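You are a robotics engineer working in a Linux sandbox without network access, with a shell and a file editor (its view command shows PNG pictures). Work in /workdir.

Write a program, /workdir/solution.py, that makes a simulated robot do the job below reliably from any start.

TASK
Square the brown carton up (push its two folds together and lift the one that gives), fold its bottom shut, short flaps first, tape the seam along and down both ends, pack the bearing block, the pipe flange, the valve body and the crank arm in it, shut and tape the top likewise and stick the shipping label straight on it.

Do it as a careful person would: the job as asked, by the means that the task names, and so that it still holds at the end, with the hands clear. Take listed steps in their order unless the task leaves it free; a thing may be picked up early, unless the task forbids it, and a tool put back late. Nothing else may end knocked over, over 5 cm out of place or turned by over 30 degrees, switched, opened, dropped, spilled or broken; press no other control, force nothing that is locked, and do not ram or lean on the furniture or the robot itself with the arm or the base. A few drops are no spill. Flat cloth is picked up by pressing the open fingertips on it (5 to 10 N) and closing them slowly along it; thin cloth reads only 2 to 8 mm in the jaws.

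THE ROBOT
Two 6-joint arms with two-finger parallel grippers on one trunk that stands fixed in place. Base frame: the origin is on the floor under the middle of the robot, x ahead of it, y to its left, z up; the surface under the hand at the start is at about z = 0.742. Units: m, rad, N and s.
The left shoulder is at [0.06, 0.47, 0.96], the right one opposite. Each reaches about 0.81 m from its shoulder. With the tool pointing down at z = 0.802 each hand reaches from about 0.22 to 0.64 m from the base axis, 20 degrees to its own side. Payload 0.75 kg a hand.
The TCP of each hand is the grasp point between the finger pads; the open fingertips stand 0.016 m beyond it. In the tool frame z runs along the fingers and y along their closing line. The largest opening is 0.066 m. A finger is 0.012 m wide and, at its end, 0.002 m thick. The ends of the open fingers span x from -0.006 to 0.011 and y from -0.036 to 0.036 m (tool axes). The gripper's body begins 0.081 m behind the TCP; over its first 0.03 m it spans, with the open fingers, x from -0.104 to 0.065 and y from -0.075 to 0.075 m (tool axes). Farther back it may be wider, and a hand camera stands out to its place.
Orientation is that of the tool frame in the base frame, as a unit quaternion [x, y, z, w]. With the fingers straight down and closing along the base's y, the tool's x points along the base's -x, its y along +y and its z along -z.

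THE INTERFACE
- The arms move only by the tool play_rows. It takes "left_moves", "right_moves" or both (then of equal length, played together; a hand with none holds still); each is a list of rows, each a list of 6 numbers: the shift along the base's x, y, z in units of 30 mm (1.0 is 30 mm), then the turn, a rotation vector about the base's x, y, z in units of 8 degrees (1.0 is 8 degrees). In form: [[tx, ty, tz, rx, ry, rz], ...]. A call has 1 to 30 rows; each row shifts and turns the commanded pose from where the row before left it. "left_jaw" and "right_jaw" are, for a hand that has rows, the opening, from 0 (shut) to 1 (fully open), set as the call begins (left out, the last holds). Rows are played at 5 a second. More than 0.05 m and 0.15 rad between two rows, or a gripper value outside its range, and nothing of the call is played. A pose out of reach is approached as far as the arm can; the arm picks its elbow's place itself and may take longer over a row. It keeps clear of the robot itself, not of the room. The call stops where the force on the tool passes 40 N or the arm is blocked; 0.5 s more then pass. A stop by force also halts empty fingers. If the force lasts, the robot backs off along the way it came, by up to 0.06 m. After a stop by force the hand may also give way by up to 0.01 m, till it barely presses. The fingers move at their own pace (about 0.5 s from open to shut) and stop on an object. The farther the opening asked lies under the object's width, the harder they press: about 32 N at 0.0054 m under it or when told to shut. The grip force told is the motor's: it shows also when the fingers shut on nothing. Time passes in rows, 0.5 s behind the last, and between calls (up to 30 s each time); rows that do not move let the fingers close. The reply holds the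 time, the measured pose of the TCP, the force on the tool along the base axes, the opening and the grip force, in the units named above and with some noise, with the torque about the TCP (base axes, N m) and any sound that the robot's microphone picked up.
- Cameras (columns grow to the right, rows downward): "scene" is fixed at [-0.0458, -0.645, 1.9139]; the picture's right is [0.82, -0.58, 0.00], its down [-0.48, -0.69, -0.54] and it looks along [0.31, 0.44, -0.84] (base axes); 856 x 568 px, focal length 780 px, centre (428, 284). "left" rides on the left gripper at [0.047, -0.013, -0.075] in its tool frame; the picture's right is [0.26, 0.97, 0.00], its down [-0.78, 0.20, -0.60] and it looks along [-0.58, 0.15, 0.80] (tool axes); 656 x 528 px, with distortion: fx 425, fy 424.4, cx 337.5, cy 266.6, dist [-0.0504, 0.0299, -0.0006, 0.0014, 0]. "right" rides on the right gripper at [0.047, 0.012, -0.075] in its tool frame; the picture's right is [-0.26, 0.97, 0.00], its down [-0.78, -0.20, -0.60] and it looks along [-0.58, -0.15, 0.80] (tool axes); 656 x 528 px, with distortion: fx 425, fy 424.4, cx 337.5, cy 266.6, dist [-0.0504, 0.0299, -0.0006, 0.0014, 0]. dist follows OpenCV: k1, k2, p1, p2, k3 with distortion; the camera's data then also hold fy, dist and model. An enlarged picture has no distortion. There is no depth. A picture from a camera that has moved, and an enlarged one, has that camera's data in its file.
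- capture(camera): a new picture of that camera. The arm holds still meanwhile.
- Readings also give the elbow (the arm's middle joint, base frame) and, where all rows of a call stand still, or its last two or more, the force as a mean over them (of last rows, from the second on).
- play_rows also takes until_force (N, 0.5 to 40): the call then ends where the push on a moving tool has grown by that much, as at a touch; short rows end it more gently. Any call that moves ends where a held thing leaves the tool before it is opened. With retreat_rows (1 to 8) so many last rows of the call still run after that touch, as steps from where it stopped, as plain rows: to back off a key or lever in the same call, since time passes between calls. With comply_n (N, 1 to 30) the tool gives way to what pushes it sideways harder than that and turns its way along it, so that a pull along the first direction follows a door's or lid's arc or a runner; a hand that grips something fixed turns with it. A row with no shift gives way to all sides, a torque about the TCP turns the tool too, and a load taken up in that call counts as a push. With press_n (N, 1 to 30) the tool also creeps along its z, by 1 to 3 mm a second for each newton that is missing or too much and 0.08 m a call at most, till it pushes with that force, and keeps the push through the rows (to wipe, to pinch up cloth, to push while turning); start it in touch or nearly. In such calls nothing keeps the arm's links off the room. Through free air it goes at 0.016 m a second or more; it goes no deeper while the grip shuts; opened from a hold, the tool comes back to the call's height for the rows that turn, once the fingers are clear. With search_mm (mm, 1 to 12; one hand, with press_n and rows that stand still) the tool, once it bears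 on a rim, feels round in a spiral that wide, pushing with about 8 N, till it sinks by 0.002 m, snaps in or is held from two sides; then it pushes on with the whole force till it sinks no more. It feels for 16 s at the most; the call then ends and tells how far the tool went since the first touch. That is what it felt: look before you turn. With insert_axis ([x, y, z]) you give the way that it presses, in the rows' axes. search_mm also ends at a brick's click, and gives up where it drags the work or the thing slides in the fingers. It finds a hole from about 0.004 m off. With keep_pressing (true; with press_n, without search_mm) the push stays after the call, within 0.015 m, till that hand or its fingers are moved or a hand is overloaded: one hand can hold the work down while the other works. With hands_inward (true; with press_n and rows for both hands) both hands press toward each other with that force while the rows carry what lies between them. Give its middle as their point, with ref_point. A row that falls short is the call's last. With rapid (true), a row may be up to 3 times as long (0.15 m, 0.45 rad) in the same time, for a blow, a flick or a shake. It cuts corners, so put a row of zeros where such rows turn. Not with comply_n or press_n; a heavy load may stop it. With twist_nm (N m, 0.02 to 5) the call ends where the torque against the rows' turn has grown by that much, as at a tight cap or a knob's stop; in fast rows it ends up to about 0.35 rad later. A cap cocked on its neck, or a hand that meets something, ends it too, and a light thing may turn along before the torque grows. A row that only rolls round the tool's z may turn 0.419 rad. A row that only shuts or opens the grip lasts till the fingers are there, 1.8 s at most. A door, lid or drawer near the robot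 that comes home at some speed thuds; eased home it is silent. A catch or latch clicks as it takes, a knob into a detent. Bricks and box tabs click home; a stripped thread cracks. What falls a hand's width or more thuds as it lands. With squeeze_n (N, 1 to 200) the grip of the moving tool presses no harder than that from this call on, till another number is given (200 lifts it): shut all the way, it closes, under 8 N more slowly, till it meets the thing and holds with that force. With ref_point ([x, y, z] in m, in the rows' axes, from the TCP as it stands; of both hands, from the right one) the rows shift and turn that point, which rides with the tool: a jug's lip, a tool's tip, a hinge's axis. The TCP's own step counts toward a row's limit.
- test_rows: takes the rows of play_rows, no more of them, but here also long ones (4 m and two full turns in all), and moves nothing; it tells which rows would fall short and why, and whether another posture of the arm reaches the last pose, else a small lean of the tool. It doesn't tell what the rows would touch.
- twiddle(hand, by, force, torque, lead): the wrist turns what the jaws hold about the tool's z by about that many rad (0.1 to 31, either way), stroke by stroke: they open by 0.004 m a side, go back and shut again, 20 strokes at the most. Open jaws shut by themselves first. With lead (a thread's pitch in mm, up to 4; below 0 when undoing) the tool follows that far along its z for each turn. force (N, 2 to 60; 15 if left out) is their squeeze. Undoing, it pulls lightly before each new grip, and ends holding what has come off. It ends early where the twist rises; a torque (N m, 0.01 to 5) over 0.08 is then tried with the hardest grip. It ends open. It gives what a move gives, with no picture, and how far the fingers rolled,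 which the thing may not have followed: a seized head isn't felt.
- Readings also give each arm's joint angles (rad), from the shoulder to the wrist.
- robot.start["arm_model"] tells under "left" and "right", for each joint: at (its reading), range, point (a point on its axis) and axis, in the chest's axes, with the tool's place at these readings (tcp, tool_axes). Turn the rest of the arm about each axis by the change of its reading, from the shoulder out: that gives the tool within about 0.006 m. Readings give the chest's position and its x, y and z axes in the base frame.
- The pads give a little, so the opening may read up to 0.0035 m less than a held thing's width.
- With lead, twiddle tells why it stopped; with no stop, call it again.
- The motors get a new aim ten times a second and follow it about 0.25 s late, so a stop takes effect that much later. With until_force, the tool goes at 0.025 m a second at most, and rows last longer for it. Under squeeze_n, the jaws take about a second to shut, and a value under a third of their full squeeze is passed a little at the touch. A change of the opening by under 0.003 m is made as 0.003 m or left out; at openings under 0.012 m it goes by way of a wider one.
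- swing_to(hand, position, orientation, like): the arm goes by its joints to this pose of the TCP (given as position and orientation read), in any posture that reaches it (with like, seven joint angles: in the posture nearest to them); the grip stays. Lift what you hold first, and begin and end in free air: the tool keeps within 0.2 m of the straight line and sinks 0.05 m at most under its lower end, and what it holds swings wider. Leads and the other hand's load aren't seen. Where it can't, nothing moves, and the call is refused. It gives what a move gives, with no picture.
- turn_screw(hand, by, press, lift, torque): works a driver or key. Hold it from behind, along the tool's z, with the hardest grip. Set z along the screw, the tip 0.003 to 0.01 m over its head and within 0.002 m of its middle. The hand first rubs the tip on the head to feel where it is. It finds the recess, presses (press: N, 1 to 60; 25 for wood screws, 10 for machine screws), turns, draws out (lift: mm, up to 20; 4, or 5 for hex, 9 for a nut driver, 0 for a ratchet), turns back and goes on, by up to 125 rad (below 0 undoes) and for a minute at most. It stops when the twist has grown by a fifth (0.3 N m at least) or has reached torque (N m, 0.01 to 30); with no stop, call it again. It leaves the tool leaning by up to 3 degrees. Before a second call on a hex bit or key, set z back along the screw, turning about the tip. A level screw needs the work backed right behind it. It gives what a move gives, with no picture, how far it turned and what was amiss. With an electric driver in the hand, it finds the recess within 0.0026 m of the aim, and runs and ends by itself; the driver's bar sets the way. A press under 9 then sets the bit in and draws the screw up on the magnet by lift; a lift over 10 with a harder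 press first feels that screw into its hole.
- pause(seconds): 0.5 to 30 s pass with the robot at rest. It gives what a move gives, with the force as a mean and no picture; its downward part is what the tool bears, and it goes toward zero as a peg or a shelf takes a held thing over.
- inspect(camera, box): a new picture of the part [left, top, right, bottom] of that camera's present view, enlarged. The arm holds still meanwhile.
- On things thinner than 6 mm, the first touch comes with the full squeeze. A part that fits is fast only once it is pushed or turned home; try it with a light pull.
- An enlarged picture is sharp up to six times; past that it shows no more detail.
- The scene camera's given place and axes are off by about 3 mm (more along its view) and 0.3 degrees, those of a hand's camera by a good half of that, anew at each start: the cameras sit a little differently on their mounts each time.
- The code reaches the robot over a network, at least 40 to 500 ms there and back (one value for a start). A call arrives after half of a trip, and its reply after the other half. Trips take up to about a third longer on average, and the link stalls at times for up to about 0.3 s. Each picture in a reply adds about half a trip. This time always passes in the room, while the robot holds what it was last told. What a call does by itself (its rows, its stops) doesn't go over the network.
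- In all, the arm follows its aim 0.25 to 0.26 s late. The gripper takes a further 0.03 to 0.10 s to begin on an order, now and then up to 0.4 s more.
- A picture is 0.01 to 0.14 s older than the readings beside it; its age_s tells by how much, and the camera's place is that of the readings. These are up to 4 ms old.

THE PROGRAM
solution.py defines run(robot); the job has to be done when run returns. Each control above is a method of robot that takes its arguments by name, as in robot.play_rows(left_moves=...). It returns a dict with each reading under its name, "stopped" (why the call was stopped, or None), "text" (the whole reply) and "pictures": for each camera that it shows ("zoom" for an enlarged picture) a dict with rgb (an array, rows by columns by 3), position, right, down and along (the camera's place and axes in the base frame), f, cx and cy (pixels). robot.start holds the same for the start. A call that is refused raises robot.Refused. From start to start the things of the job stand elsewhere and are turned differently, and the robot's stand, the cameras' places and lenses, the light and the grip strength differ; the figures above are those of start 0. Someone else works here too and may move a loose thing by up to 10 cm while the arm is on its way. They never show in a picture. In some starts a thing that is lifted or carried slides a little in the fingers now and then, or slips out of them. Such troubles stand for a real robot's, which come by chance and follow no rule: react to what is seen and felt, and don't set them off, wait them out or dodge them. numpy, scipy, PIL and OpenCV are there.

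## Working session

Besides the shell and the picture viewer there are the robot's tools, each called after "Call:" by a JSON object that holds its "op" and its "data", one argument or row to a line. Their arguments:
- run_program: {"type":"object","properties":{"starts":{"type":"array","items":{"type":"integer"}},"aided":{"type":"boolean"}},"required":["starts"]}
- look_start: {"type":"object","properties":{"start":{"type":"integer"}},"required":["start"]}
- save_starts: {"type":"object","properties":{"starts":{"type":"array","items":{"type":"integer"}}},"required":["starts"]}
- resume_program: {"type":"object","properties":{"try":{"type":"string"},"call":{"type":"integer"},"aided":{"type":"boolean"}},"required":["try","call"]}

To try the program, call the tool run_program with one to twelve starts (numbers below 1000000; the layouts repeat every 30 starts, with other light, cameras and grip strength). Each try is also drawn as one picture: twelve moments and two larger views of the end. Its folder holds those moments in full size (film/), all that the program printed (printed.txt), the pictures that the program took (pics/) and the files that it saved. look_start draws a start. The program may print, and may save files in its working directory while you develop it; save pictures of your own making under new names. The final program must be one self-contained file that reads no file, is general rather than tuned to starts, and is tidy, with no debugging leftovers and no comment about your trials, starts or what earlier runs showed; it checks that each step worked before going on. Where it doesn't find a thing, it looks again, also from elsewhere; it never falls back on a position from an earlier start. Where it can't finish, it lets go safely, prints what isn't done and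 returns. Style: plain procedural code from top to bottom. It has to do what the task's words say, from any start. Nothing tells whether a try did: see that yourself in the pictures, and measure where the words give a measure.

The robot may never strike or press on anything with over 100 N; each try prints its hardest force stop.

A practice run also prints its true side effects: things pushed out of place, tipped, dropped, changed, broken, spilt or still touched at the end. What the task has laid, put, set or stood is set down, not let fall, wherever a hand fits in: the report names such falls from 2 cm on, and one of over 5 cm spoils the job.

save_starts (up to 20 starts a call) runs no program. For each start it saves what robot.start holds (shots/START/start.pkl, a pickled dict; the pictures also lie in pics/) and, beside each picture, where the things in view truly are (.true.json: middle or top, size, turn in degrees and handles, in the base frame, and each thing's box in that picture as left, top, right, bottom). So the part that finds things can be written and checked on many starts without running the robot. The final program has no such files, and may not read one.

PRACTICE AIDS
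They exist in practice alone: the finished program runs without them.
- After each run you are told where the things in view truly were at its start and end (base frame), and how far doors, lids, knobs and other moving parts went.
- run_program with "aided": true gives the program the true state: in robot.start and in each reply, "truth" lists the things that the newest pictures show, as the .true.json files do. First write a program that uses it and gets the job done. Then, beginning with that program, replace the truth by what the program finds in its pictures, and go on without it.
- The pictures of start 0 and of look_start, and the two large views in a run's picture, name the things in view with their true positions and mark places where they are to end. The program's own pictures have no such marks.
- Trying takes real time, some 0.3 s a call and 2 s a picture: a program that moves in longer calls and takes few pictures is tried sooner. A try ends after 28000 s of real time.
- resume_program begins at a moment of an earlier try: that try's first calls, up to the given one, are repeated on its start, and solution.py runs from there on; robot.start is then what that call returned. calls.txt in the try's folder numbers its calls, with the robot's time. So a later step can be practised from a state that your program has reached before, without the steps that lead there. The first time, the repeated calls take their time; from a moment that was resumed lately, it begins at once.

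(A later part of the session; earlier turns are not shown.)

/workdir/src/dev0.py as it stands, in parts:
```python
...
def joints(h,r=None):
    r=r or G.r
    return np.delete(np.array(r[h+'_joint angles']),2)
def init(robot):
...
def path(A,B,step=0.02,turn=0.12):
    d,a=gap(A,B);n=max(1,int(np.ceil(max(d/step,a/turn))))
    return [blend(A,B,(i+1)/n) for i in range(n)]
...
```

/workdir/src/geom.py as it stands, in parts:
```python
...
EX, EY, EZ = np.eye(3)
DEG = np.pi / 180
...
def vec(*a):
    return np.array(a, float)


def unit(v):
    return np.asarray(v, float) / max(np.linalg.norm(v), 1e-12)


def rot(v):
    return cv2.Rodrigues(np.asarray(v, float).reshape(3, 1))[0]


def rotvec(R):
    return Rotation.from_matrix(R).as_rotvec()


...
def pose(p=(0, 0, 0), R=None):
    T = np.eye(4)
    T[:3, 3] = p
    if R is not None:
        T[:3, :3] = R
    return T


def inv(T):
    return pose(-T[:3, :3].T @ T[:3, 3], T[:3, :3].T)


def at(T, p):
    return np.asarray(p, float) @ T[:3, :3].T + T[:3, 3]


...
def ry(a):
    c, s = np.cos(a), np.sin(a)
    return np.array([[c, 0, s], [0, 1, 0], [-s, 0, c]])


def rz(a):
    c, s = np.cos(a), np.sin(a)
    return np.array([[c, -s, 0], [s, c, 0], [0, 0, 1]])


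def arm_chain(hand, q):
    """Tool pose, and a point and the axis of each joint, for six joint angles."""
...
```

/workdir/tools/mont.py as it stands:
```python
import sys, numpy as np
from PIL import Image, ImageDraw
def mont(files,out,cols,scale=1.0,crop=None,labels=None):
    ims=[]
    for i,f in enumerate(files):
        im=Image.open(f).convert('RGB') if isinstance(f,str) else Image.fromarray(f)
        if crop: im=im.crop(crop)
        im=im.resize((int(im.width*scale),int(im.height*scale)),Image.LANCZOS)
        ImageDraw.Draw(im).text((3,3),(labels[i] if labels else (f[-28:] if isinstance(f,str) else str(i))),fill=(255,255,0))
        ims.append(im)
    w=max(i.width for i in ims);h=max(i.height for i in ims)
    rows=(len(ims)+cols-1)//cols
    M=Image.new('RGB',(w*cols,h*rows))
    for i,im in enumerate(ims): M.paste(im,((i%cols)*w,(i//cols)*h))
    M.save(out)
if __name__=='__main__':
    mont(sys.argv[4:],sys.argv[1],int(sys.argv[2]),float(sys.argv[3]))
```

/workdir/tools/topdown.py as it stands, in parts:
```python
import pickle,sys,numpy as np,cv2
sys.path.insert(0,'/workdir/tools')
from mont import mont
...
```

View /tmp/m.png

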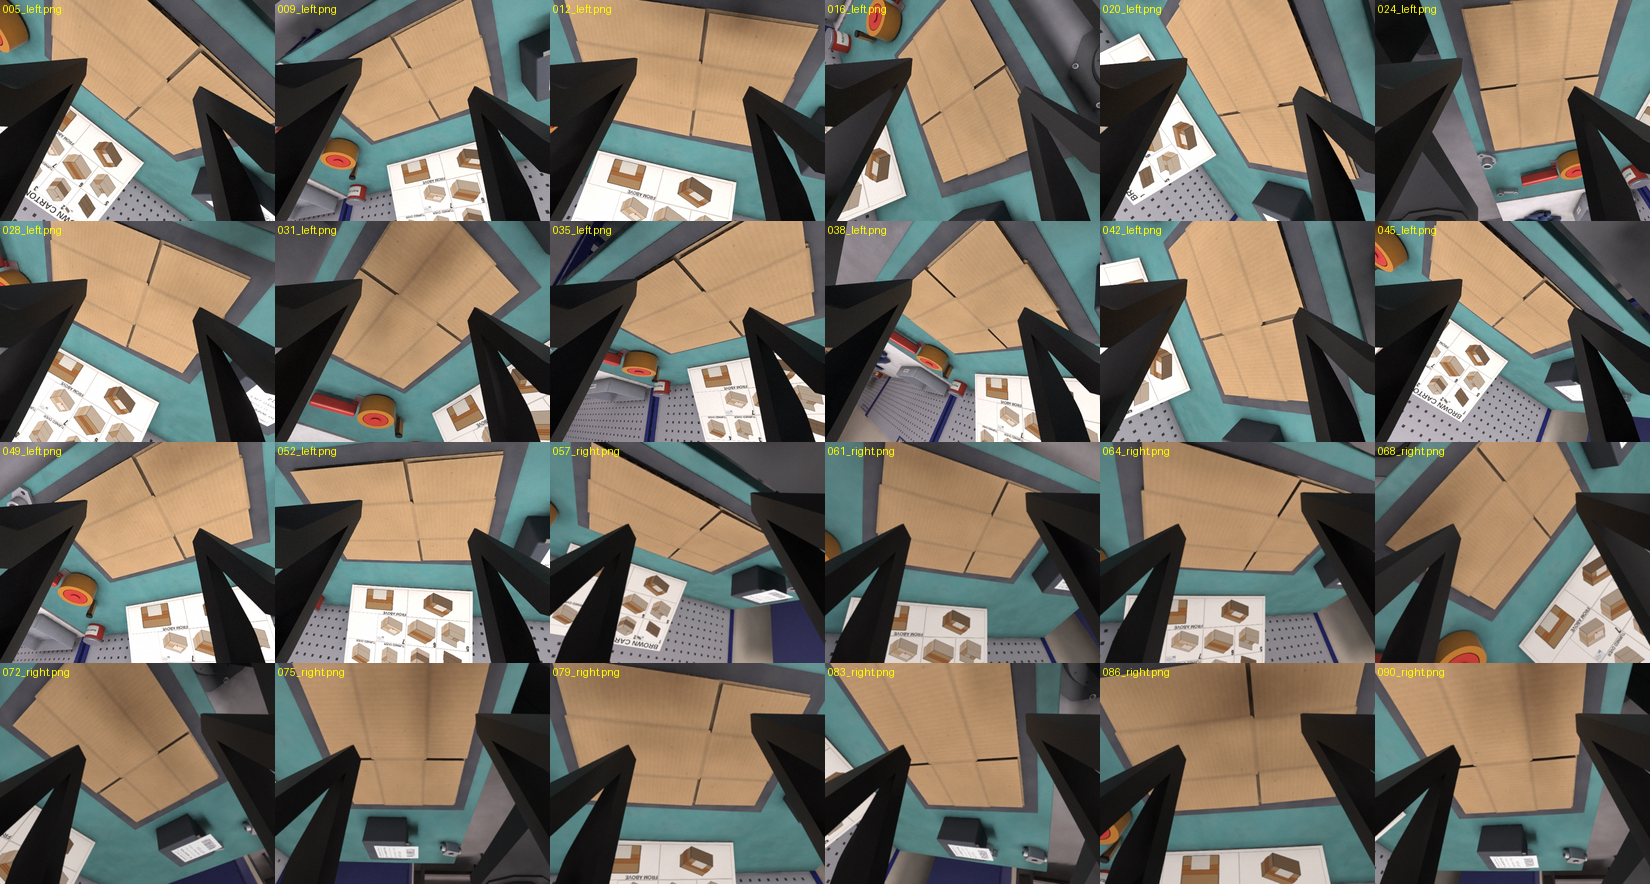

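```bash
cd /workdir; python3 - <<'E'
import pickle,numpy as np,cv2,sys
sys.path.insert(0,'tools');from mont import mont
out=[]
st,data=pickle.load(open('runs/006_start2/data.pkl','rb'))
for h in ('left','right'):
    ims=[r['pictures'][h]['rgb'] for k,r in data if k==h]
    mx=np.max(ims,0); m=(cv2.GaussianBlur(mx,(0,0),1).max(2)<75).astype('u1')
    np.save(f'/tmp/fm_{h}.npy',m)
    im=np.clip(np.mean(ims,0)*2.2,0,255).astype('u1')
    cs,_=cv2.findContours(m,cv2.RETR_EXTERNAL,cv2.CHAIN_APPROX_NONE)
    for c in cs:
        if cv2.contourArea(c)>2000:
            p=cv2.approxPolyDP(c,1.5,True); print(h,p[:,0].tolist()); cv2.polylines(im,[p],True,(255,0,0))
    out.append(im)
mont(out,'/tmp/m.png',2,1)
print({k:v for k,v in data[0][1]['pictures']['left'].items() if k!='rgb'})
for s in range(0,30,3):
    d=pickle.load(open(f'shots/{s}/start.pkl','rb'))
    from scipy.spatial.transform import Rotation as R
    for h in ('left','right'):
        p=d['pictures'][h];Rt=R.from_quat(d[h+'_orientation']).as_matrix()
        print(s,h,p['f'],p['fy'],p['cx'],p['cy'],p['rgb'].shape,(Rt.T@(p['position']-d[h+'_position'])).round(4),(Rt.T@p['along']).round(3),(Rt.T@p['right']).round(3),p['dist'][0],d[h+'_grip_width'])
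E
```

```text
left [[476, 208], [461, 236], [461, 242], [517, 527], [631, 527], [607, 454], [531, 310], [534, 309], [633, 408], [655, 414], [655, 303], [484, 210]]
left [[205, 140], [197, 139], [0, 157], [0, 300], [14, 300], [20, 303], [0, 321], [0, 527], [26, 527], [203, 179]]
right [[186, 197], [0, 287], [0, 412], [125, 299], [128, 300], [122, 314], [46, 446], [31, 476], [13, 527], [140, 526], [203, 229]]
right [[481, 122], [479, 124], [482, 165], [655, 482], [655, 267], [641, 255], [644, 253], [655, 258], [655, 124]]
{'position': array([ 0.1922, -0.0422,  0.9598]), 'right': array([-0.4405,  0.7712, -0.4596]), 'down': array([0.3918, 0.6257, 0.6745]), 'along': array([ 0.8078,  0.117 , -0.5777]), 'f': 425.0, 'cx': 337.5, 'cy': 266.6, 'fy': 424.4, 'dist': array([-0.0504,  0.0299, -0.0006,  0.0014,  0.    ]), 'model': 'radial', 'age_s': 0.039}
0 left 425.0 424.4 337.5 266.6 (528, 656, 3) [ 0.0478 -0.0133 -0.0735] [-0.578  0.153  0.802] [ 0.255  0.967 -0.001] -0.0504 0.0659
0 right 425.0 424.4 337.5 266.6 (528, 656, 3) [ 0.0474  0.0119 -0.0753] [-0.578 -0.153  0.802] [-0.257  0.966 -0.   ] -0.0504 0.0659
3 left 425.0 424.4 337.5 266.6 (528, 656, 3) [ 0.0472 -0.013  -0.0744] [-0.577  0.155  0.802] [ 0.257  0.966 -0.002] -0.0504 0.0659
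3 right 425.0 424.4 337.5 266.6 (528, 656, 3) [ 0.0469  0.0125 -0.0754] [-0.576 -0.151  0.803] [-0.255  0.967 -0.002] -0.0504 0.0659
6 left 425.0 424.4 337.5 266.6 (528, 656, 3) [ 0.0481 -0.0126 -0.0739] [-0.577  0.154  0.802] [ 0.255  0.967 -0.002] -0.0504 0.066
6 right 425.0 424.4 337.5 266.6 (528, 656, 3) [ 0.0473  0.0123 -0.0749] [-0.577 -0.153  0.802] [-0.259  0.966 -0.002] -0.0504 0.066
9 left 425.0 424.4 337.5 266.6 (528, 656, 3) [ 0.0476 -0.0118 -0.0743] [-0.577  0.153  0.802] [0.256 0.967 0.   ] -0.0504 0.0659
9 right 425.0 424.4 337.5 266.6 (528, 656, 3) [ 0.0473  0.0124 -0.0751] [-0.577 -0.154  0.802] [-0.258  0.966 -0.   ] -0.0504 0.0659
12 left 425.0 424.4 337.5 266.6 (528, 656, 3) [ 0.0481 -0.0118 -0.074 ] [-0.579  0.152  0.801] [0.257 0.966 0.002] -0.0504 0.066
12 right 425.0 424.4 337.5 266.6 (528, 656, 3) [ 0.0474  0.0123 -0.0752] [-0.578 -0.151  0.802] [-0.255  0.967 -0.001] -0.0504 0.066
15 left 425.0 424.4 337.5 266.6 (528, 656, 3) [ 0.0465 -0.0126 -0.0746] [-0.577  0.152  0.803] [0.255 0.967 0.001] -0.0504 0.0659
15 right 425.0 424.4 337.5 266.6 (528, 656, 3) [ 0.0469  0.0126 -0.075 ] [-0.576 -0.154  0.803] [-0.258  0.966  0.   ] -0.0504 0.0659
18 left 425.0 424.4 337.5 266.6 (528, 656, 3) [ 0.0467 -0.0131 -0.0743] [-0.577  0.154  0.802] [ 0.256  0.967 -0.001] -0.0504 0.0661
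18 right 425.0 424.4 337.5 266.6 (528, 656, 3) [ 0.0468  0.0125 -0.0752] [-0.578 -0.151  0.802] [-0.255  0.967 -0.002] -0.0504 0.0661
21 left 425.0 424.4 337.5 266.6 (528, 656, 3) [ 0.048  -0.0131 -0.0737] [-0.575  0.154  0.804] [ 0.257  0.966 -0.002] -0.0504 0.0659
21 right 425.0 424.4 337.5 266.6 (528, 656, 3) [ 0.0471  0.0122 -0.0752] [-0.575 -0.152  0.804] [-0.255  0.967  0.   ] -0.0504 0.0659
24 left 425.0 424.4 337.5 266.6 (528, 656, 3) [ 0.0468 -0.0119 -0.0743] [-0.578  0.151  0.802] [0.257 0.967 0.002] -0.0504 0.0661
24 right 425.0 424.4 337.5 266.6 (528, 656, 3) [ 0.0472  0.0128 -0.0749] [-0.576 -0.153  0.803] [-0.257  0.966  0.   ] -0.0504 0.0661
27 left 425.0 424.4 337.5 266.6 (528, 656, 3) [ 0.047  -0.0136 -0.074 ] [-0.577  0.153  0.802] [0.257 0.966 0.001] -0.0504 0.066
27 right 425.0 424.4 337.5 266.6 (528, 656, 3) [ 0.0469  0.0123 -0.0755] [-0.577 -0.152  0.803] [-0.254  0.967 -0.   ] -0.0504 0.066
```

View /tmp/m.png

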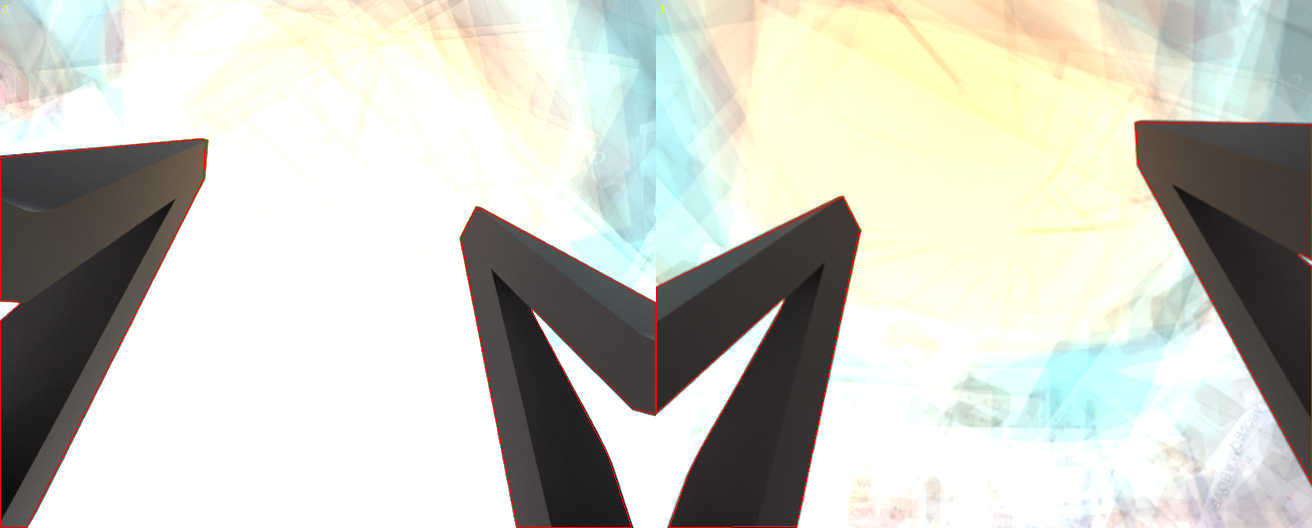

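```bash
cd /workdir; cat > /tmp/ff.py <<'E'
import pickle,numpy as np,cv2,sys
sys.path.insert(0,'/workdir/src');from geom import *
from scipy.optimize import least_squares
st,data=pickle.load(open('/workdir/runs/006_start2/data.pkl','rb'))
obs={'left':{1:([[476,208],[461,238]],[[517,527]],[[655,303]]),-1:([[205,140],[203,179]],[[26,527]],[[0,157]])},
 'right':{-1:([[186,197],[203,229]],[[140,526]],[[0,287]]),1:([[480,123],[482,165]],[[655,482]],[[655,124]])}}
cam={}
for h in HANDS:
    r=[r for k,r in data if k==h][0];p=r['pictures'][h]
    Tt=pose(r[h+'_position'],Rotation.from_quat(r[h+'_orientation']).as_matrix())
    cam[h]=(inv(Tt)@pose(p['position'],np.column_stack([p['right'],p['down'],p['along']])),p)
def und(p,uv):
    K=np.array([[p['f'],0,p['cx']],[0,p['fy'],p['cy']],[0,0,1]])
    return cv2.undistortPoints(np.array(uv,float).reshape(-1,1,2),K,p['dist']).reshape(-1,2)
def res(x):
    a0,a1,zt,b1,b0,c,y0=x;out=[]
    for h in HANDS:
        T,p=cam[h]
        def pr(P):
            q=at(inv(T),P);return q[:2]/q[2]
        for s in (1,-1):
            tips,inner,outer=obs[h][s];tips=und(p,tips)
            out+=list(pr((a0,s*y0,zt))-tips[0])+list(pr((a1,s*y0,zt))-tips[1])
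            for A,B,o in (((a1,s*y0,zt),(b1,s*y0,-0.05),inner),((a0,s*(y0+0.002),zt),(b0,s*(y0+c),-0.05),outer)):
                A,B=pr(A),pr(B);d=unit(B-A);o=und(p,o)[0]-A;out.append(d[0]*o[1]-d[1]*o[0])
    return np.array(out)*425
r=least_squares(res,[-0.006,0.006,0.016,0.02,-0.02,0.03,0.033]);print(r.x.round(4),r.fun.round(1))
E
python3 /tmp/ff.py
```

```text
[ 7.80000000e-03 -1.30000000e-03  1.82000000e-02 -1.38000000e-02
  8.96561829e+04 -3.66162937e+05  3.46000000e-02] [  1.2  -4.5   0.6  -4.3   9.9   2.6 -13.1  -7.4 -13.6  -9.5 -12.6  29.2
  -3.9  11.2  -3.1   5.7 -25.1   5.9   8.1   7.5   6.5   5.3   2.2  21.2]
```

```bash
cd /workdir; sed -i 's/\[-0.006,0.006,0.016,0.02,-0.02,0.03,0.033\]/[0.006,-0.006,0.016,-0.015,0.015,0.03,0.033]/; s/r=least_squares(res,\(.*\));print/x0=np.array(\1);r=least_squares(lambda x:np.r_[res(x),(x-x0)*[30,30,30,30,300,30,30]],x0);print/' /tmp/ff.py; sed -i 's/a0,a1,zt,b1,b0,c,y0=x;out=\[\]/a0,a1,zt,b1,b0,c,y0=x;out=[]/' /tmp/ff.py; python3 /tmp/ff.py; python3 - <<'E'
import pickle,numpy as np,cv2,sys
sys.path.insert(0,'/workdir/src');from geom import *
st,data=pickle.load(open('/workdir/runs/006_start2/data.pkl','rb'))
for h,pts in (('left',[[476,208],[461,238],[205,140],[203,179]]),('right',[[186,197],[203,229],[480,123],[482,165]])):
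    r=[r for k,r in data if k==h][0];p=r['pictures'][h]
    Tt=pose(r[h+'_position'],Rotation.from_quat(r[h+'_orientation']).as_matrix())
    T=inv(Tt)@pose(p['position'],np.column_stack([p['right'],p['down'],p['along']]))
    K=np.array([[p['f'],0,p['cx']],[0,p['fy'],p['cy']],[0,0,1]])
    u=cv2.undistortPoints(np.array(pts,float).reshape(-1,1,2),K,p['dist']).reshape(-1,2)
    for a in u:
        d=T[:3,:3]@np.r_[a,1];print(h,(T[:3,3]+d*(0.016-T[2,3])/d[2]).round(4))
E
```

```text
[ 0.0081 -0.0018  0.0192 -0.0143  0.0256  0.0176  0.0349] [  1.6  -6.9  -0.   -4.6   9.2  10.4 -13.2 -10.2 -13.8  -9.6 -13.4 -18.
  -3.8   8.4  -2.8   5.5 -24.2 -17.5   7.7   5.1   7.2   5.    2.9  12.3
   0.1   0.1   0.1   0.    3.2  -0.4   0.1]
left [0.0075 0.0338 0.016 ]
left [-0.0014  0.0339  0.016 ]
left [ 0.0078 -0.0312  0.016 ]
left [-0.0017 -0.0309  0.016 ]
right [ 0.0111 -0.0345  0.016 ]
right [ 0.0017 -0.0344  0.016 ]
right [0.011  0.0351 0.016 ]
right [0.0011 0.0349 0.016 ]
```

```bash
cd /workdir; cat > src/vision.py <<'E'
from geom import *

# ---------------------------------------------------------------- pictures

BOX_CORNERS = np.array([[i, j, k] for i in (0, 1) for j in (0, 1) for k in (0, 1)], float)
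BOX_EDGES = [(a, a + b) for a in range(8) for b in (1, 2, 4) if not a & b]


def block(low, high):
    return np.asarray(low, float) + BOX_CORNERS * (np.asarray(high, float) - low)


def make_view(picture):
    """A picture without distortion, with its camera pose and a score for each colour class."""
    rgb = picture["rgb"]
    f, cx, cy = float(picture["f"]), float(picture["cx"]), float(picture["cy"])
    if "dist" in picture:
        K = np.array([[f, 0, cx], [0, picture["fy"], cy], [0, 0, 1]])
        rgb = cv2.undistort(rgb, K, np.asarray(picture["dist"], float), None,
                            np.array([[f, 0, cx], [0, f, cy], [0, 0, 1]]))
    u, _, vt = np.linalg.svd(np.column_stack([picture["right"], picture["down"], picture["along"]]))
    soft = cv2.GaussianBlur(rgb.astype(np.float32), (0, 0), 0.7)
    log = np.log(soft + 6)
    return {"rgb": rgb, "soft": soft, "f": f, "c": vec(cx, cy), "T": pose(picture["position"], u @ vt),
            "red": log[..., 0] - log[..., 1], "blue": log[..., 2] - log[..., 1], "light": log[..., 1],
            "hidden": np.zeros(rgb.shape[:2], np.uint8)}


def project(view, points, T=None):
    T = view["T"] if T is None else T
    q = (np.asarray(points, float) - T[:3, 3]) @ T[:3, :3]
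    return q[..., :2] / np.maximum(q[..., 2:], 0.005) * view["f"] + view["c"]


def back_project(view, pixels, z):
    rays = np.concatenate([(np.asarray(pixels, float) - view["c"]) / view["f"], np.ones(np.shape(pixels)[:-1] + (1,))], -1)
    rays = rays @ view["T"][:3, :3].T
    return view["T"][:3, 3] + rays * ((z - view["T"][2, 3]) / rays[..., 2:])


def paint(mask, view, points, T=None, value=1):
    """Fill the outline of a convex solid, cut off just in front of the camera."""
    T = view["T"] if T is None else T
    depth = (points - T[:3, 3]) @ T[:3, 2] - 0.012
    if depth.max() <= 0:
        return
    if depth.min() < 0:
        a, b, da, db = points[depth > 0], points[depth <= 0], depth[depth > 0], depth[depth <= 0]
        share = (da[:, None] / (da[:, None] - db[None]))[..., None]
        points = np.vstack([a, (a[:, None] + share * (b[None] - a[:, None])).reshape(-1, 3)])
    uv = np.clip(project(view, points, T), -30000, 30000)
    cv2.fillConvexPoly(mask, cv2.convexHull(np.round(uv * 8).astype(np.int32)), value, cv2.LINE_8, 3)


def sample(image, uv):
    uv = np.asarray(uv, np.float32)
    flat = uv.reshape(-1, 1, 2)
    parts = [cv2.remap(image, flat[i:i + 30000], None, cv2.INTER_LINEAR, borderMode=cv2.BORDER_REPLICATE)
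             for i in range(0, len(flat), 30000)]
    return np.concatenate(parts).reshape(uv.shape[:-1] + image.shape[2:])


def ramp(x, low, high):
    return np.clip((x - low) / (high - low), 0, 1).astype(np.float32)


def colour(view, name):
    if name not in view:
        r, b = view["red"], view["blue"]
        if name == "card":
            view[name] = ramp(r - b, 0.18, 0.42) * ramp(r, 0.0, 0.1)
        elif name == "not bench":
            view[name] = ramp(r, -0.32, -0.12)
    return view[name]


def finger_solids(width):
    solids = []
    for s in (1, -1):
        tip = block((-0.002, -0.001, 0.017), (0.011, 0.004, 0.017))[::2]
        root = block((-0.020, -0.001, -0.060), (0.028, 0.028, -0.060))[::2]
        solids.append((np.vstack([tip, root]) + vec(0, width / 2, 0)) * vec(1, s, 1))
    return solids


def outline_samples(view, T, solids, spacing):
    """Points on the outline of a set of blocks: corner numbers, the share between them and the outward normal."""
    h, w = view["hidden"].shape
    mask = np.zeros((h, w), np.uint8)
    for solid in solids:
        paint(mask, view, solid, T)
    corners = solids.reshape(-1, 3)
    ahead = (corners - T[:3, 3]) @ T[:3, 2] > 0.02
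    uv = project(view, corners, T)
    found = []
    for k in range(len(solids)):
        own = uv[8 * k:8 * k + 8]
        for a, b in BOX_EDGES:
            d = own[b] - own[a]
            length = np.hypot(*d)
            if length < spacing or not (ahead[8 * k + a] and ahead[8 * k + b]):
                continue
            n = vec(d[1], -d[0]) / length
            off = ((own - own[a]) @ n)[ahead[8 * k:8 * k + 8]]
            if off.max() > 1e-3:
                if off.min() < -1e-3:
                    continue
                n = -n
            count = min(int(length / spacing), 200)
            share = (np.arange(count) + 0.5) / count
            found.append(np.column_stack([np.full(count, 8 * k + a), np.full(count, 8 * k + b), share, np.tile(n, (count, 1))]))
    if not found:
        return np.zeros((0, 5))
    s = np.vstack(found)
    p = project(view, edge_points(corners, s), T)
    keep = (p[:, 0] > 4) & (p[:, 0] < w - 5) & (p[:, 1] > 4) & (p[:, 1] < h - 5)
    s, p = s[keep], p[keep]
    keep = np.ones(len(s), bool)
    for step in (1.8, 3.5):
        q = np.round(p + step * s[:, 3:]).astype(int)
        keep &= mask[q[:, 1], q[:, 0]] == 0
    q = np.round(p).astype(int)
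    return s[keep & (view["hidden"][q[:, 1], q[:, 0]] == 0)]


def edge_points(corners, s):
    a, b = corners[s[:, 0].astype(int)], corners[s[:, 1].astype(int)]
    return a + s[:, 2:3] * (b - a)


def find_edges(view, name, p, n, span):
    """Along each normal, the offset of the nearest clear step from the colour to anything else, and its strength."""
    steps = np.arange(-span - 3, span + 3.01, 1.0)
    line = p[:, None] + steps[None, :, None] * n[:, None]
    score = sample(colour(view, name), line)
    hidden = sample(view["hidden"].astype(np.float32), line)
    fall = (score[:, :-6] + score[:, 1:-5] + score[:, 2:-4] - score[:, 4:-2] - score[:, 5:-1] - score[:, 6:]) / 3
    fall *= (hidden[:, :-6] + hidden[:, 6:]) < 0.01
    best = np.argmax(fall * (1 - 0.35 * np.abs(steps[3:-3]) / span), 1)
    strength = fall[np.arange(len(p)), best]
    offset = steps[3:-3][best]
    fine = np.arange(-3, 3.01, 0.5)
    rgb = sample(view["soft"], p[:, None] + (offset[:, None] + fine)[..., None] * n[:, None])
    slope = np.linalg.norm(rgb[:, 2:] - rgb[:, :-2], axis=2) ** 3 + 1e-6
    return offset + (slope @ fine[1:-1]) / slope.sum(1), strength


def fit_outlines(model, start, sigma, views, spans, spacing=6):
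    """Fit the numbers of a model to the outlines seen in the views.

    model(x) gives the camera poses and a list of (colour, blocks). Returns the numbers, their covariance
    and, for each view, how many outline points it has and how many of them agree with the picture."""
    start, sigma = np.asarray(start, float), np.asarray(sigma, float)
    x = start.copy()
    for span in spans:
        cameras, groups = model(x)
        matches = []
        for i, view in enumerate(views):
            for g, (name, solids) in enumerate(groups):
                s = outline_samples(view, cameras[i], solids, spacing)
                if len(s):
                    p = project(view, edge_points(solids.reshape(-1, 3), s), cameras[i])
                    offset, strength = find_edges(view, name, p, s[:, 3:], span)
                    matches.append((i, g, s, p + offset[:, None] * s[:, 3:], ramp(strength, 0.2, 0.5)))
        if not matches:
            return x, np.diag(sigma ** 2), np.zeros((len(views), 2))

        def residuals(y):
            cameras, groups = model(y)
            return np.concatenate([np.sum((project(views[i], edge_points(groups[g][1].reshape(-1, 3), s), cameras[i]) - seen) * s[:, 3:], 1)
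                                   for i, g, s, seen, _ in matches])

        r = residuals(x)
        J = np.column_stack([(residuals(x + 1e-3 * sigma * e) - r) / 1e-3 for e in np.eye(len(x))])
        trust = np.concatenate([m[4] for m in matches])
        step = np.zeros(len(x))
        for scale in (span / 2, span / 3, span / 4, span / 5):
            scale = max(scale, 0.8)
            weight = trust / (1 + ((r + J @ step) / scale) ** 2) ** 2 / (6 * scale ** 2)
            H = J.T @ (weight[:, None] * J) + np.eye(len(x))
            step = -np.linalg.solve(H, J.T @ (weight * r) + (x - start) / sigma)
        x = x + step * sigma
        good = (np.abs(r + J @ step) < 2.0) & (trust > 0.3)
    owner = np.concatenate([np.full(len(m[2]), m[0]) for m in matches])
    counts = np.array([[np.sum(owner == i), np.sum(good[owner == i])] for i in range(len(views))])
    return x, np.linalg.inv(H) * np.outer(sigma, sigma), counts


# ---------------------------------------------------------------- the carton

LENGTH, WIDTH, BOARD, FLAP = 0.220, 0.150, 0.0035, 0.0764
HALF_LONG, HALF_SHORT = 0.0506, 0.0468
WALLS = ("front", "right", "back", "left")


def wall_frames(fold):
    """Frames on the walls' inner faces: x along the wall, y towards the top flaps, z into the carton.

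    The carton's own frame lies in the middle of the front wall's inner face."""
    frames, T = {}, pose((-LENGTH / 2, 0, 0))
    for k, wall in enumerate(WALLS):
        size = WIDTH if k % 2 else LENGTH
        frames[wall] = T @ pose((size / 2, 0, 0))
        T = T @ pose((size, 0, 0), ry(-(np.pi - fold if k % 2 else fold)))
    return frames


def flap_frame(frames, wall, end, angle):
    """Frame on a flap's crease, with end * y running out to its tip; end is -1 for the bottom, 1 for the top."""
    half = HALF_SHORT if wall in ("left", "right") else HALF_LONG
    return frames[wall] @ pose((0, end * half, -BOARD / 2), rot(EX * end * angle))


def carton_solids(T, fold, flaps):
    frames, solids = wall_frames(fold), []
    for k, wall in enumerate(WALLS):
        size, half = (WIDTH / 2, HALF_SHORT) if k % 2 else (LENGTH / 2, HALF_LONG)
        solids.append(at(T @ frames[wall], block((-size, -half, -BOARD), (size, half, 0))))
        for end in (-1, 1):
            solids.append(at(T @ flap_frame(frames, wall, end, flaps.get((wall, end), 0.0)),
                             block((-size + 0.0025, 0, -BOARD / 2), (size - 0.0025, end * FLAP, BOARD / 2))))
    return np.array(solids)
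E
cat > /tmp/cal.py <<'E'
import pickle,sys
sys.path.insert(0,'/workdir/src');sys.path.insert(0,'/workdir/tools');from vision import *
from mont import mont
def draw(v,T,groups):
    im=v['rgb'].copy()
    for name,sol in groups:
        s=outline_samples(v,T,sol,3)
        if len(s):
            for p in project(v,edge_points(sol.reshape(-1,3),s),T): im[int(round(p[1])),int(round(p[0]))]=(255,0,255)
    return im
res={}
for run,cy in (('006_start2',0.025),('006_start19',0.075)):
    st,data=pickle.load(open(f'/workdir/runs/{run}/data.pkl','rb'))
    sol=carton_solids(pose((0.43,cy,0.7455),rz(-np.pi/2)),2*DEG,{})
    ims=[];out=[]
    for h,r in data:
        v=make_view(r['pictures'][h])
        if h!='scene':
            Tt=pose(r[h+'_position'],Rotation.from_quat(r[h+'_orientation']).as_matrix())
            for s in finger_solids(0.066): paint(v['hidden'],v,at(Tt,s))
            v['hidden']=cv2.dilate(v['hidden'],np.ones((9,9),'u1'))
        T0=v['T']
        def model(x):
            return [pose(T0[:3,3]+x[:3],rot(x[3:6])@T0[:3,:3])],[('card',sol)]
        x,C,cnt=fit_outlines(model,np.zeros(6),[0.02]*3+[0.06]*3,[v],[60,40,30,20,12,8,5,4,4])
        T=model(x)[0][0]
        ims.append(draw(v,T,model(x)[1]))
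        if h!='scene':
            Tr=T@inv(T0)@Tt
            q=np.delete(r[h+'_joint angles'],2)
            out.append((h,q,Tt,Tr,C,T0))
            print(h,q.round(2),'dTCP',((Tr[:3,3]-Tt[:3,3])*1000).round(1),'rot tool',(Tt[:3,:3].T@x[3:]/DEG).round(1),cnt[0],(np.sqrt(np.diag(C))[:3]*1000).round(1))
        else: print('scene',x,cnt)
    res[run]=out
mont(ims[10:19],'/tmp/m.png',3,0.8)
pickle.dump(res,open('/tmp/cal.pkl','wb'))
E
time python3 /tmp/cal.py
```

```text
left [ 1.31  0.48  1.5  -0.47  0.8   1.89] dTCP [-5.  -8.   3.7] rot tool [ 0.3 -1.1 -0.2] [136 134] [0.6 3.7 1.8]
left [ 1.16  0.29  1.35 -0.08  1.41  0.44] dTCP [-5.8  0.1 -1.1] rot tool [-1.5 -1.8 -0.4] [153 141] [2.3 3.9 4.8]
left [1.05 0.5  1.24 0.06 1.21 0.87] dTCP [-3.3 -1.5  4. ] rot tool [-0.6 -1.2 -0.3] [164 153] [1.  2.4 1.1]
left [ 0.89 -0.05  2.17  1.08  0.43  0.63] dTCP [-7.1 -4.1  2.2] rot tool [-0.6 -0.9  0.3] [174 155] [1.8 2.5 3. ]
left [ 1.36  0.65  1.28 -0.67  0.87  2.42] dTCP [-5.6 -0.6  5.5] rot tool [1.4 0.3 0.3] [145 140] [0.4 4.3 1.7]
left [ 0.84  0.2   1.57  0.01  1.2  -1.07] dTCP [-0.   2.9  3.9] rot tool [-0.9  0.6 -0.4] [168 168] [3.  0.8 1.6]
left [1.02 0.22 1.61 0.16 0.95 0.97] dTCP [-4.2 -1.1  2.8] rot tool [-0.4 -1.2  0. ] [163 153] [1.6 2.7 2.4]
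left [ 0.92  0.49  1.13  0.02  1.53 -0.23] dTCP [-2.  -3.4  4. ] rot tool [-1.7  0.1 -1.1] [175 173] [2.6 1.6 2. ]
left [ 1.22  0.23  1.86 -0.3   0.71  0.57] dTCP [-5.7 -5.3  4.5] rot tool [-0.8 -0.6 -0.2] [151 138] [0.6 2.1 2.4]
left [ 0.62  0.04  2.15  0.71  0.73 -0.86] dTCP [-3.7  2.2  3.1] rot tool [-0.5  0.7 -0.2] [133 126] [1.6 0.8 3.3]
left [ 1.28  0.37  1.67 -0.56  0.54  2.49] dTCP [-5.4 -0.6  3. ] rot tool [1.  0.4 0.6] [134 132] [0.8 3.9 1.6]
left [ 1.54  0.48  1.33 -0.52  1.17  2.06] dTCP [-6.2 -3.8  3.1] rot tool [ 1.1 -1.1 -0.3] [117  98] [0.8 5.8 1.9]
left [1.03 0.38 1.28 0.06 1.32 0.26] dTCP [-4.6 -3.2  1.7] rot tool [-1.7 -1.  -0.6] [158 152] [1.9 2.7 2.7]
left [ 1.18  0.26  1.53 -0.12  1.13  0.84] dTCP [-4.1 -1.6  4.2] rot tool [-0.6 -1.2 -0.3] [189 183] [0.7 2.6 1.7]
right [ 1.51  0.05  2.03 -0.55  1.    1.  ] dTCP [ 1.2 -2.3 -5.7] rot tool [-0.   0.7 -0.3] [167 153] [0.9 2.3 2. ]
right [0.9  0.05 1.66 0.09 1.31 0.28] dTCP [ 0.1  2.1 -5.8] rot tool [-0.4 -0.2 -0.3] [179 179] [2.9 3.4 4.3]
right [ 1.   -0.04  2.09 -0.06  0.77  0.44] dTCP [ 2.5 -0.4 -6. ] rot tool [-0.2 -0.2  0. ] [183 178] [0.9 2.2 3.9]
right [ 0.76 -0.04  1.9   0.45  0.83  0.95] dTCP [ 4.1 -1.4 -3.2] rot tool [-0.4  0.2  0.2] [176 173] [2.8 2.5 2.7]
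right [ 0.86  0.24  1.44  0.02  1.49 -0.31] dTCP [-0.1  5.5 -3.9] rot tool [-0.6 -0.1 -0.1] [194 194] [1.7 1.9 1.5]
right [ 0.7   0.29  1.56  0.08  1.2  -1.14] dTCP [-0.7  2.9 -2.3] rot tool [-0.3 -0.8 -0.1] [137 137] [2.1 2.8 0.8]
right [1.   0.37 1.42 0.02 1.28 0.59] dTCP [ 3.1  0.3 -3.5] rot tool [-0.6  0.5 -0.1] [184 182] [0.7 2.1 0.7]
right [ 0.97  0.08  1.92 -0.22  0.92 -0.49] dTCP [-0.1  1.8 -3.2] rot tool [-0.6 -0.1  0.1] [164 164] [1.4 3.  1.7]
right [1.   0.72 0.87 0.01 1.6  0.87] dTCP [ 3.8 -0.6 -4.2] rot tool [-0.5  0.7 -0.5] [132 130] [1.4 3.1 0.9]
right [ 0.79  0.31  1.62  0.01  1.09 -0.89] dTCP [-0.2  2.2 -2.6] rot tool [-0.4 -0.6  0.1] [137 135] [1.5 2.4 0.8]
right [ 0.78 -0.05  1.97  0.22  1.   -0.09] dTCP [-0.3 -0.5 -8.3] rot tool [-0.3 -1.1 -0.9] [177 153] [1.9 2.2 4.1]
right [ 0.74  0.48  1.29  0.02  1.36 -0.83] dTCP [ 0.2  3.3 -3. ] rot tool [-0.5 -0.6 -0.2] [140 138] [2.1 4.  0.6]
right [0.6  0.13 2.13 1.15 0.63 0.2 ] dTCP [ 5.2 -2.1 -4.3] rot tool [-0.5 -0.8  0.3] [166 165] [2.3 1.3 2.3]
right [0.98 0.56 0.94 0.06 1.35 1.87] dTCP [ 0.9 -4.4 -4.8] rot tool [-0.1  0.8 -0.4] [145 143] [3.6 2.9 1.8]
scene [-0.00072641 -0.00118435  0.00234327 -0.00122715  0.00012153 -0.00121982] [[119  77]]
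left [ 1.08  0.61  1.09 -0.11  1.21  2.  ] dTCP [-0.9  3.7  0.1] rot tool [-0.7  2.2 -1.3] [149 149] [2.6 3.5 2.1]
left [ 1.28  0.35  1.73 -0.5   0.71  1.92] dTCP [-0.   3.  -2.2] rot tool [-0.9  1.  -2.7] [131 128] [0.6 3.6 1.3]
left [ 1.1   0.13  1.57 -0.07  1.34  0.39] dTCP [-8.1  2.9 -6.5] rot tool [ 2.2 -0.7 -0.5] [167 163] [2.3 3.6 4.6]
left [1.   0.35 1.49 0.08 1.11 0.8 ] dTCP [-1.1  0.9  2.8] rot tool [ 2.   1.2 -1.7] [182 167] [0.7 1.8 0.9]
left [ 0.76 -0.17  2.31  1.15  0.51  0.49] dTCP [3.6 1.3 3.7] rot tool [ 1.6 -1.2 -2.7] [173 162] [2.1 2.2 2.9]
left [ 1.34  0.49  1.58 -0.75  0.75  2.52] dTCP [ 1.1 10.7 -3.3] rot tool [-1.3  1.1 -1.9] [135 133] [0.4 3.6 1.4]
left [ 0.75  0.09  1.72  0.03  1.17 -1.17] dTCP [-2.8 -2.6  2.3] rot tool [ 0.7 -2.7 -1.5] [136 135] [3.3 5.2 1.9]
left [0.96 0.08 1.8  0.21 0.91 0.88] dTCP [-0.7  1.3  3. ] rot tool [ 1.7  0.9 -2.1] [163 146] [1.2 2.3 1.9]
left [ 0.86  0.35  1.36  0.02  1.45 -0.3 ] dTCP [-3.2 -3.9  1.7] rot tool [ 2.4 -1.3 -1. ] [188 188] [2.1 1.4 1.7]
left [ 1.16  0.09  2.06 -0.29  0.65  0.51] dTCP [-2.3  0.5  0. ] rot tool [ 1.   0.4 -2.9] [167 150] [0.8 2.5 3. ]
left [ 0.46 -0.04  2.25  0.75  0.8  -1.03] dTCP [4.2 1.7 6.7] rot tool [ 0.4 -2.4 -2.6] [130 125] [2.1 0.8 3.4]
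left [ 1.24  0.22  1.9  -0.62  0.45  2.53] dTCP [ 2.1 10.1 -3.2] rot tool [-0.5  0.6 -2.4] [136 134] [0.8 3.6 2.3]
left [ 1.53  0.31  1.59 -0.55  1.08  2.11] dTCP [-3.1  6.6 -5.4] rot tool [-1.2  1.6 -1.3] [123 109] [0.8 5.5 1.6]
left [0.97 0.23 1.5  0.08 1.25 0.19] dTCP [-3.9 -2.1  0.8] rot tool [ 2.2 -0.5 -1.3] [153 145] [1.9 3.2 2.9]
right [ 1.19  0.26  1.51 -0.12  1.14  0.85] dTCP [-2.2 -4.8  1.9] rot tool [ 0.5  1.7 -2.1] [188 185] [0.8 3.  1.5]
right [ 1.51  0.22  1.82 -0.53  1.04  0.97] dTCP [-0.7 -8.5 -0.8] rot tool [ 0.9  1.5 -2. ] [163 155] [0.9 2.4 2. ]
right [0.98 0.19 1.47 0.08 1.35 0.36] dTCP [-6.3 -6.  -1.6] rot tool [-0.4  0.9 -2.8] [177 176] [3.2 3.6 4.7]
right [ 1.06  0.09  1.92 -0.08  0.8   0.52] dTCP [-2.4 -6.9 -5.1] rot tool [ 0.1  0.7 -2.2] [184 179] [1.  2.5 4.9]
right [0.86 0.09 1.76 0.38 0.82 1.1 ] dTCP [-1.8 -2.6  1.7] rot tool [ 0.7  1.1 -2. ] [165 164] [2.8 2.8 2.7]
right [ 0.93  0.39  1.21  0.03  1.56 -0.24] dTCP [-3.4 -3.3  3.3] rot tool [-1.5  1.1 -2.5] [225 218] [1.8 1.7 1.5]
right [ 0.79  0.42  1.36  0.06  1.28 -1.05] dTCP [-1.9 -6.6  3.4] rot tool [-2.1 -0.5 -2.3] [148 145] [2.5 2.9 0.9]
right [1.05 0.54 1.14 0.02 1.39 0.64] dTCP [-1.6 -4.   3.9] rot tool [-0.1  1.9 -2.3] [184 183] [0.9 2.2 0.9]
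right [ 1.04  0.21  1.74 -0.22  0.99 -0.42] dTCP [-1.9 -7.3  1. ] rot tool [-1.7  1.  -1.8] [167 166] [1.5 3.  1.7]
right [ 0.86  0.4   1.45  0.01  1.16 -0.81] dTCP [-2.  -6.9  2.9] rot tool [-2.1  0.  -2.1] [138 136] [1.7 3.7 1. ]
right [0.88 0.06 1.83 0.19 1.   0.03] dTCP [-6.1 -6.7 -3.7] rot tool [-0.7  0.3 -3. ] [199 179] [1.7 2.2 3.9]
right [ 0.82  0.62  1.04  0.03  1.46 -0.75] dTCP [-2.  -6.6  3.7] rot tool [-2.1  0.  -2.5] [145 142] [1.8 2.  0.5]
right [0.72 0.21 2.   1.1  0.56 0.35] dTCP [ 0.6 -0.1  5. ] rot tool [-0.5  1.3 -1.9] [177 176] [2.  1.5 2.1]
right [ 1.21  0.25  1.91 -0.37  0.57  1.22] dTCP [ 1.  -5.7 -0.1] rot tool [ 1.4  0.8 -1.6] [205 192] [0.4 2.4 1. ]
scene [-0.00179153  0.01301718  0.00322402 -0.00238091  0.00288071 -0.00420425] [[101  85]]
real	0m4.244s
user	0m4.053s
sys	0m0.274s
```

```bash
cd /workdir; cat > /tmp/cal2.py <<'E'
import pickle,sys
sys.path.insert(0,'/workdir/src');from vision import *
from scipy.optimize import least_squares
res=pickle.load(open('/tmp/cal.pkl','rb'))
def grav(h,q):
    T,P,D=arm_chain(h,q)
    ms=[(0.8,(P[1]+P[2])/2+0.25*(P[2]-P[1]),1),(0.9,(P[2]+P[3])/2,2),(0.85,P[3]+T[:3,2]*0.08,5)]
    return np.array([sum(np.cross(c-P[j],-9.81*m*EZ)@D[j] for m,c,k in ms if k>=j) for j in range(6)])
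for run,out in res.items():
  for hand in HANDS:
    rows=[o for o in out if o[0]==hand]
    for mode in ('off','off+mount','off+mount+sag','off+mount+lash'):
        def f(x,raw=False):
            R=[];E=[]
            for h,q,Tt,Tr,C,T0 in rows:
                g=grav(h,q)
                dq=x[:6]+(x[12:18]*g if 'sag' in mode else 0)+(x[12:18]*np.tanh(g/0.1) if 'lash' in mode else 0)
                Tn=arm_chain(h,q+dq)[0]@inv(arm_chain(h,q)[0])@Tt
                M=inv(Tt)@T0
                if 'mount' in mode: M=pose(M[:3,3]+x[6:9],rot(x[9:12])@M[:3,:3])
                Cn=Tn@M;Cr=Tr@M if 0 else Tr@inv(Tt)@T0
                e=np.r_[Cn[:3,3]-Cr[:3,3],rotvec(Cn[:3,:3]@Cr[:3,:3].T)]
                W=np.linalg.cholesky(np.linalg.inv(C+np.diag([0.001**2]*3+[0.003**2]*3))).T
                R+=list(W@e);E.append(e)
            if raw: return np.array(E)
            return np.r_[R,x[:6]/0.04,x[6:9]/0.002,x[9:12]/0.003,x[12:]/0.02]
        r=least_squares(f,np.zeros(18),loss='soft_l1');E=f(r.x,True)
        print(run,hand,mode,round(r.cost,1),'dq',(r.x[:6]/DEG).round(1),'m',(r.x[6:9]*1e3).round(1),(r.x[9:12]/DEG).round(1),'s',(r.x[12:]/DEG).round(2),'rms',(np.sqrt((E[:,:3]**2).mean())*1e3).round(1),(np.sqrt((E[:,3:]**2).mean())/DEG).round(2))
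E
python3 /tmp/cal2.py
```

```text
006_start2 left off 28.4 dq [ 0.9 -0.6  0.5 -1.5 -0.4  1.7] m [0. 0. 0.] [0. 0. 0.] s [0. 0. 0. 0. 0. 0.] rms 2.6 0.34
006_start2 left off+mount 17.8 dq [ 0.7  0.  -0.1 -1.4 -0.3  1.6] m [ 2.2 -1.9 -2.7] [-0.2 -0.2 -0. ] s [0. 0. 0. 0. 0. 0.] rms 2.3 0.29
006_start2 left off+mount+sag 17.6 dq [ 0.7 -0.2  0.3 -1.4 -0.3  1.6] m [ 2.1 -1.9 -2.5] [-0.2 -0.2 -0. ] s [ 0.    0.02 -0.08 -0.06  0.25  0.  ] rms 2.3 0.29
006_start2 left off+mount+lash 17.7 dq [ 0.7  0.  -0.1 -1.4 -0.3  1.6] m [ 2.3 -1.9 -2.6] [-0.2 -0.2 -0. ] s [-0.    0.   -0.01  0.01  0.1   0.  ] rms 2.3 0.3
006_start2 right off 22.4 dq [-0.5  0.5 -0.   0.9 -0.4 -1. ] m [0. 0. 0.] [0. 0. 0.] s [0. 0. 0. 0. 0. 0.] rms 2.4 0.29
006_start2 right off+mount 11.7 dq [-0.5  0.1  0.3  1.  -0.4 -0.9] m [-2.9  0.4  1. ] [ 0.2  0.  -0. ] s [0. 0. 0. 0. 0. 0.] rms 2.0 0.29
006_start2 right off+mount+sag 11.5 dq [-0.5  0.2  0.4  1.  -0.4 -0.9] m [-2.8  0.4  1. ] [ 0.2 -0.  -0. ] s [ 0.   -0.01 -0.03 -0.08  0.08  0.  ] rms 2.0 0.29
006_start2 right off+mount+lash 11.6 dq [-0.5  0.1  0.3  1.  -0.4 -0.9] m [-2.8  0.4  1. ] [ 0.2  0.  -0. ] s [ 0.    0.03  0.06 -0.01  0.04  0.  ] rms 2.0 0.29
006_start19 left off 28.6 dq [-1.  -0.7  0.9  2.9 -0.6 -0.6] m [0. 0. 0.] [0. 0. 0.] s [0. 0. 0. 0. 0. 0.] rms 2.6 0.35
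006_start19 left off+mount 17.1 dq [-0.9 -0.4  0.6  3.  -0.5 -0.5] m [ 0.2 -0.4 -1. ] [-0.1 -0.4  0. ] s [0. 0. 0. 0. 0. 0.] rms 2.6 0.33
006_start19 left off+mount+sag 16.6 dq [-0.9 -0.6  0.6  2.9 -0.5 -0.4] m [-0.  -0.3 -0.8] [-0.1 -0.3  0. ] s [-0.    0.03  0.01  0.03  0.13  0.  ] rms 2.6 0.32
006_start19 left off+mount+lash 17.1 dq [-0.9 -0.3  0.5  3.  -0.5 -0.5] m [ 0.2 -0.4 -1. ] [-0.1 -0.4  0. ] s [ 0.   -0.07  0.12  0.02  0.04  0.  ] rms 2.6 0.33
006_start19 right off 14.9 dq [-0.5 -0.3 -0.   1.2  1.7 -3.2] m [0. 0. 0.] [0. 0. 0.] s [0. 0. 0. 0. 0. 0.] rms 2.3 0.32
006_start19 right off+mount 11.4 dq [-0.7  0.1 -0.3  1.2  1.8 -3.2] m [ 1.   1.2 -1.8] [-0.  -0.1 -0. ] s [0. 0. 0. 0. 0. 0.] rms 2.3 0.32
006_start19 right off+mount+sag 11.0 dq [-0.7  0.3 -0.3  1.2  1.8 -3.2] m [ 1.1  1.2 -1.8] [-0.  -0.1 -0. ] s [-0.   -0.02 -0.01  0.22 -0.1   0.  ] rms 2.3 0.32
006_start19 right off+mount+lash 11.1 dq [-0.7  0.  -0.3  1.2  1.8 -3.2] m [ 1.   1.1 -1.7] [-0.  -0.1 -0. ] s [ 0.    0.01 -0.06  0.06  0.03  0.  ] rms 2.3 0.31
```

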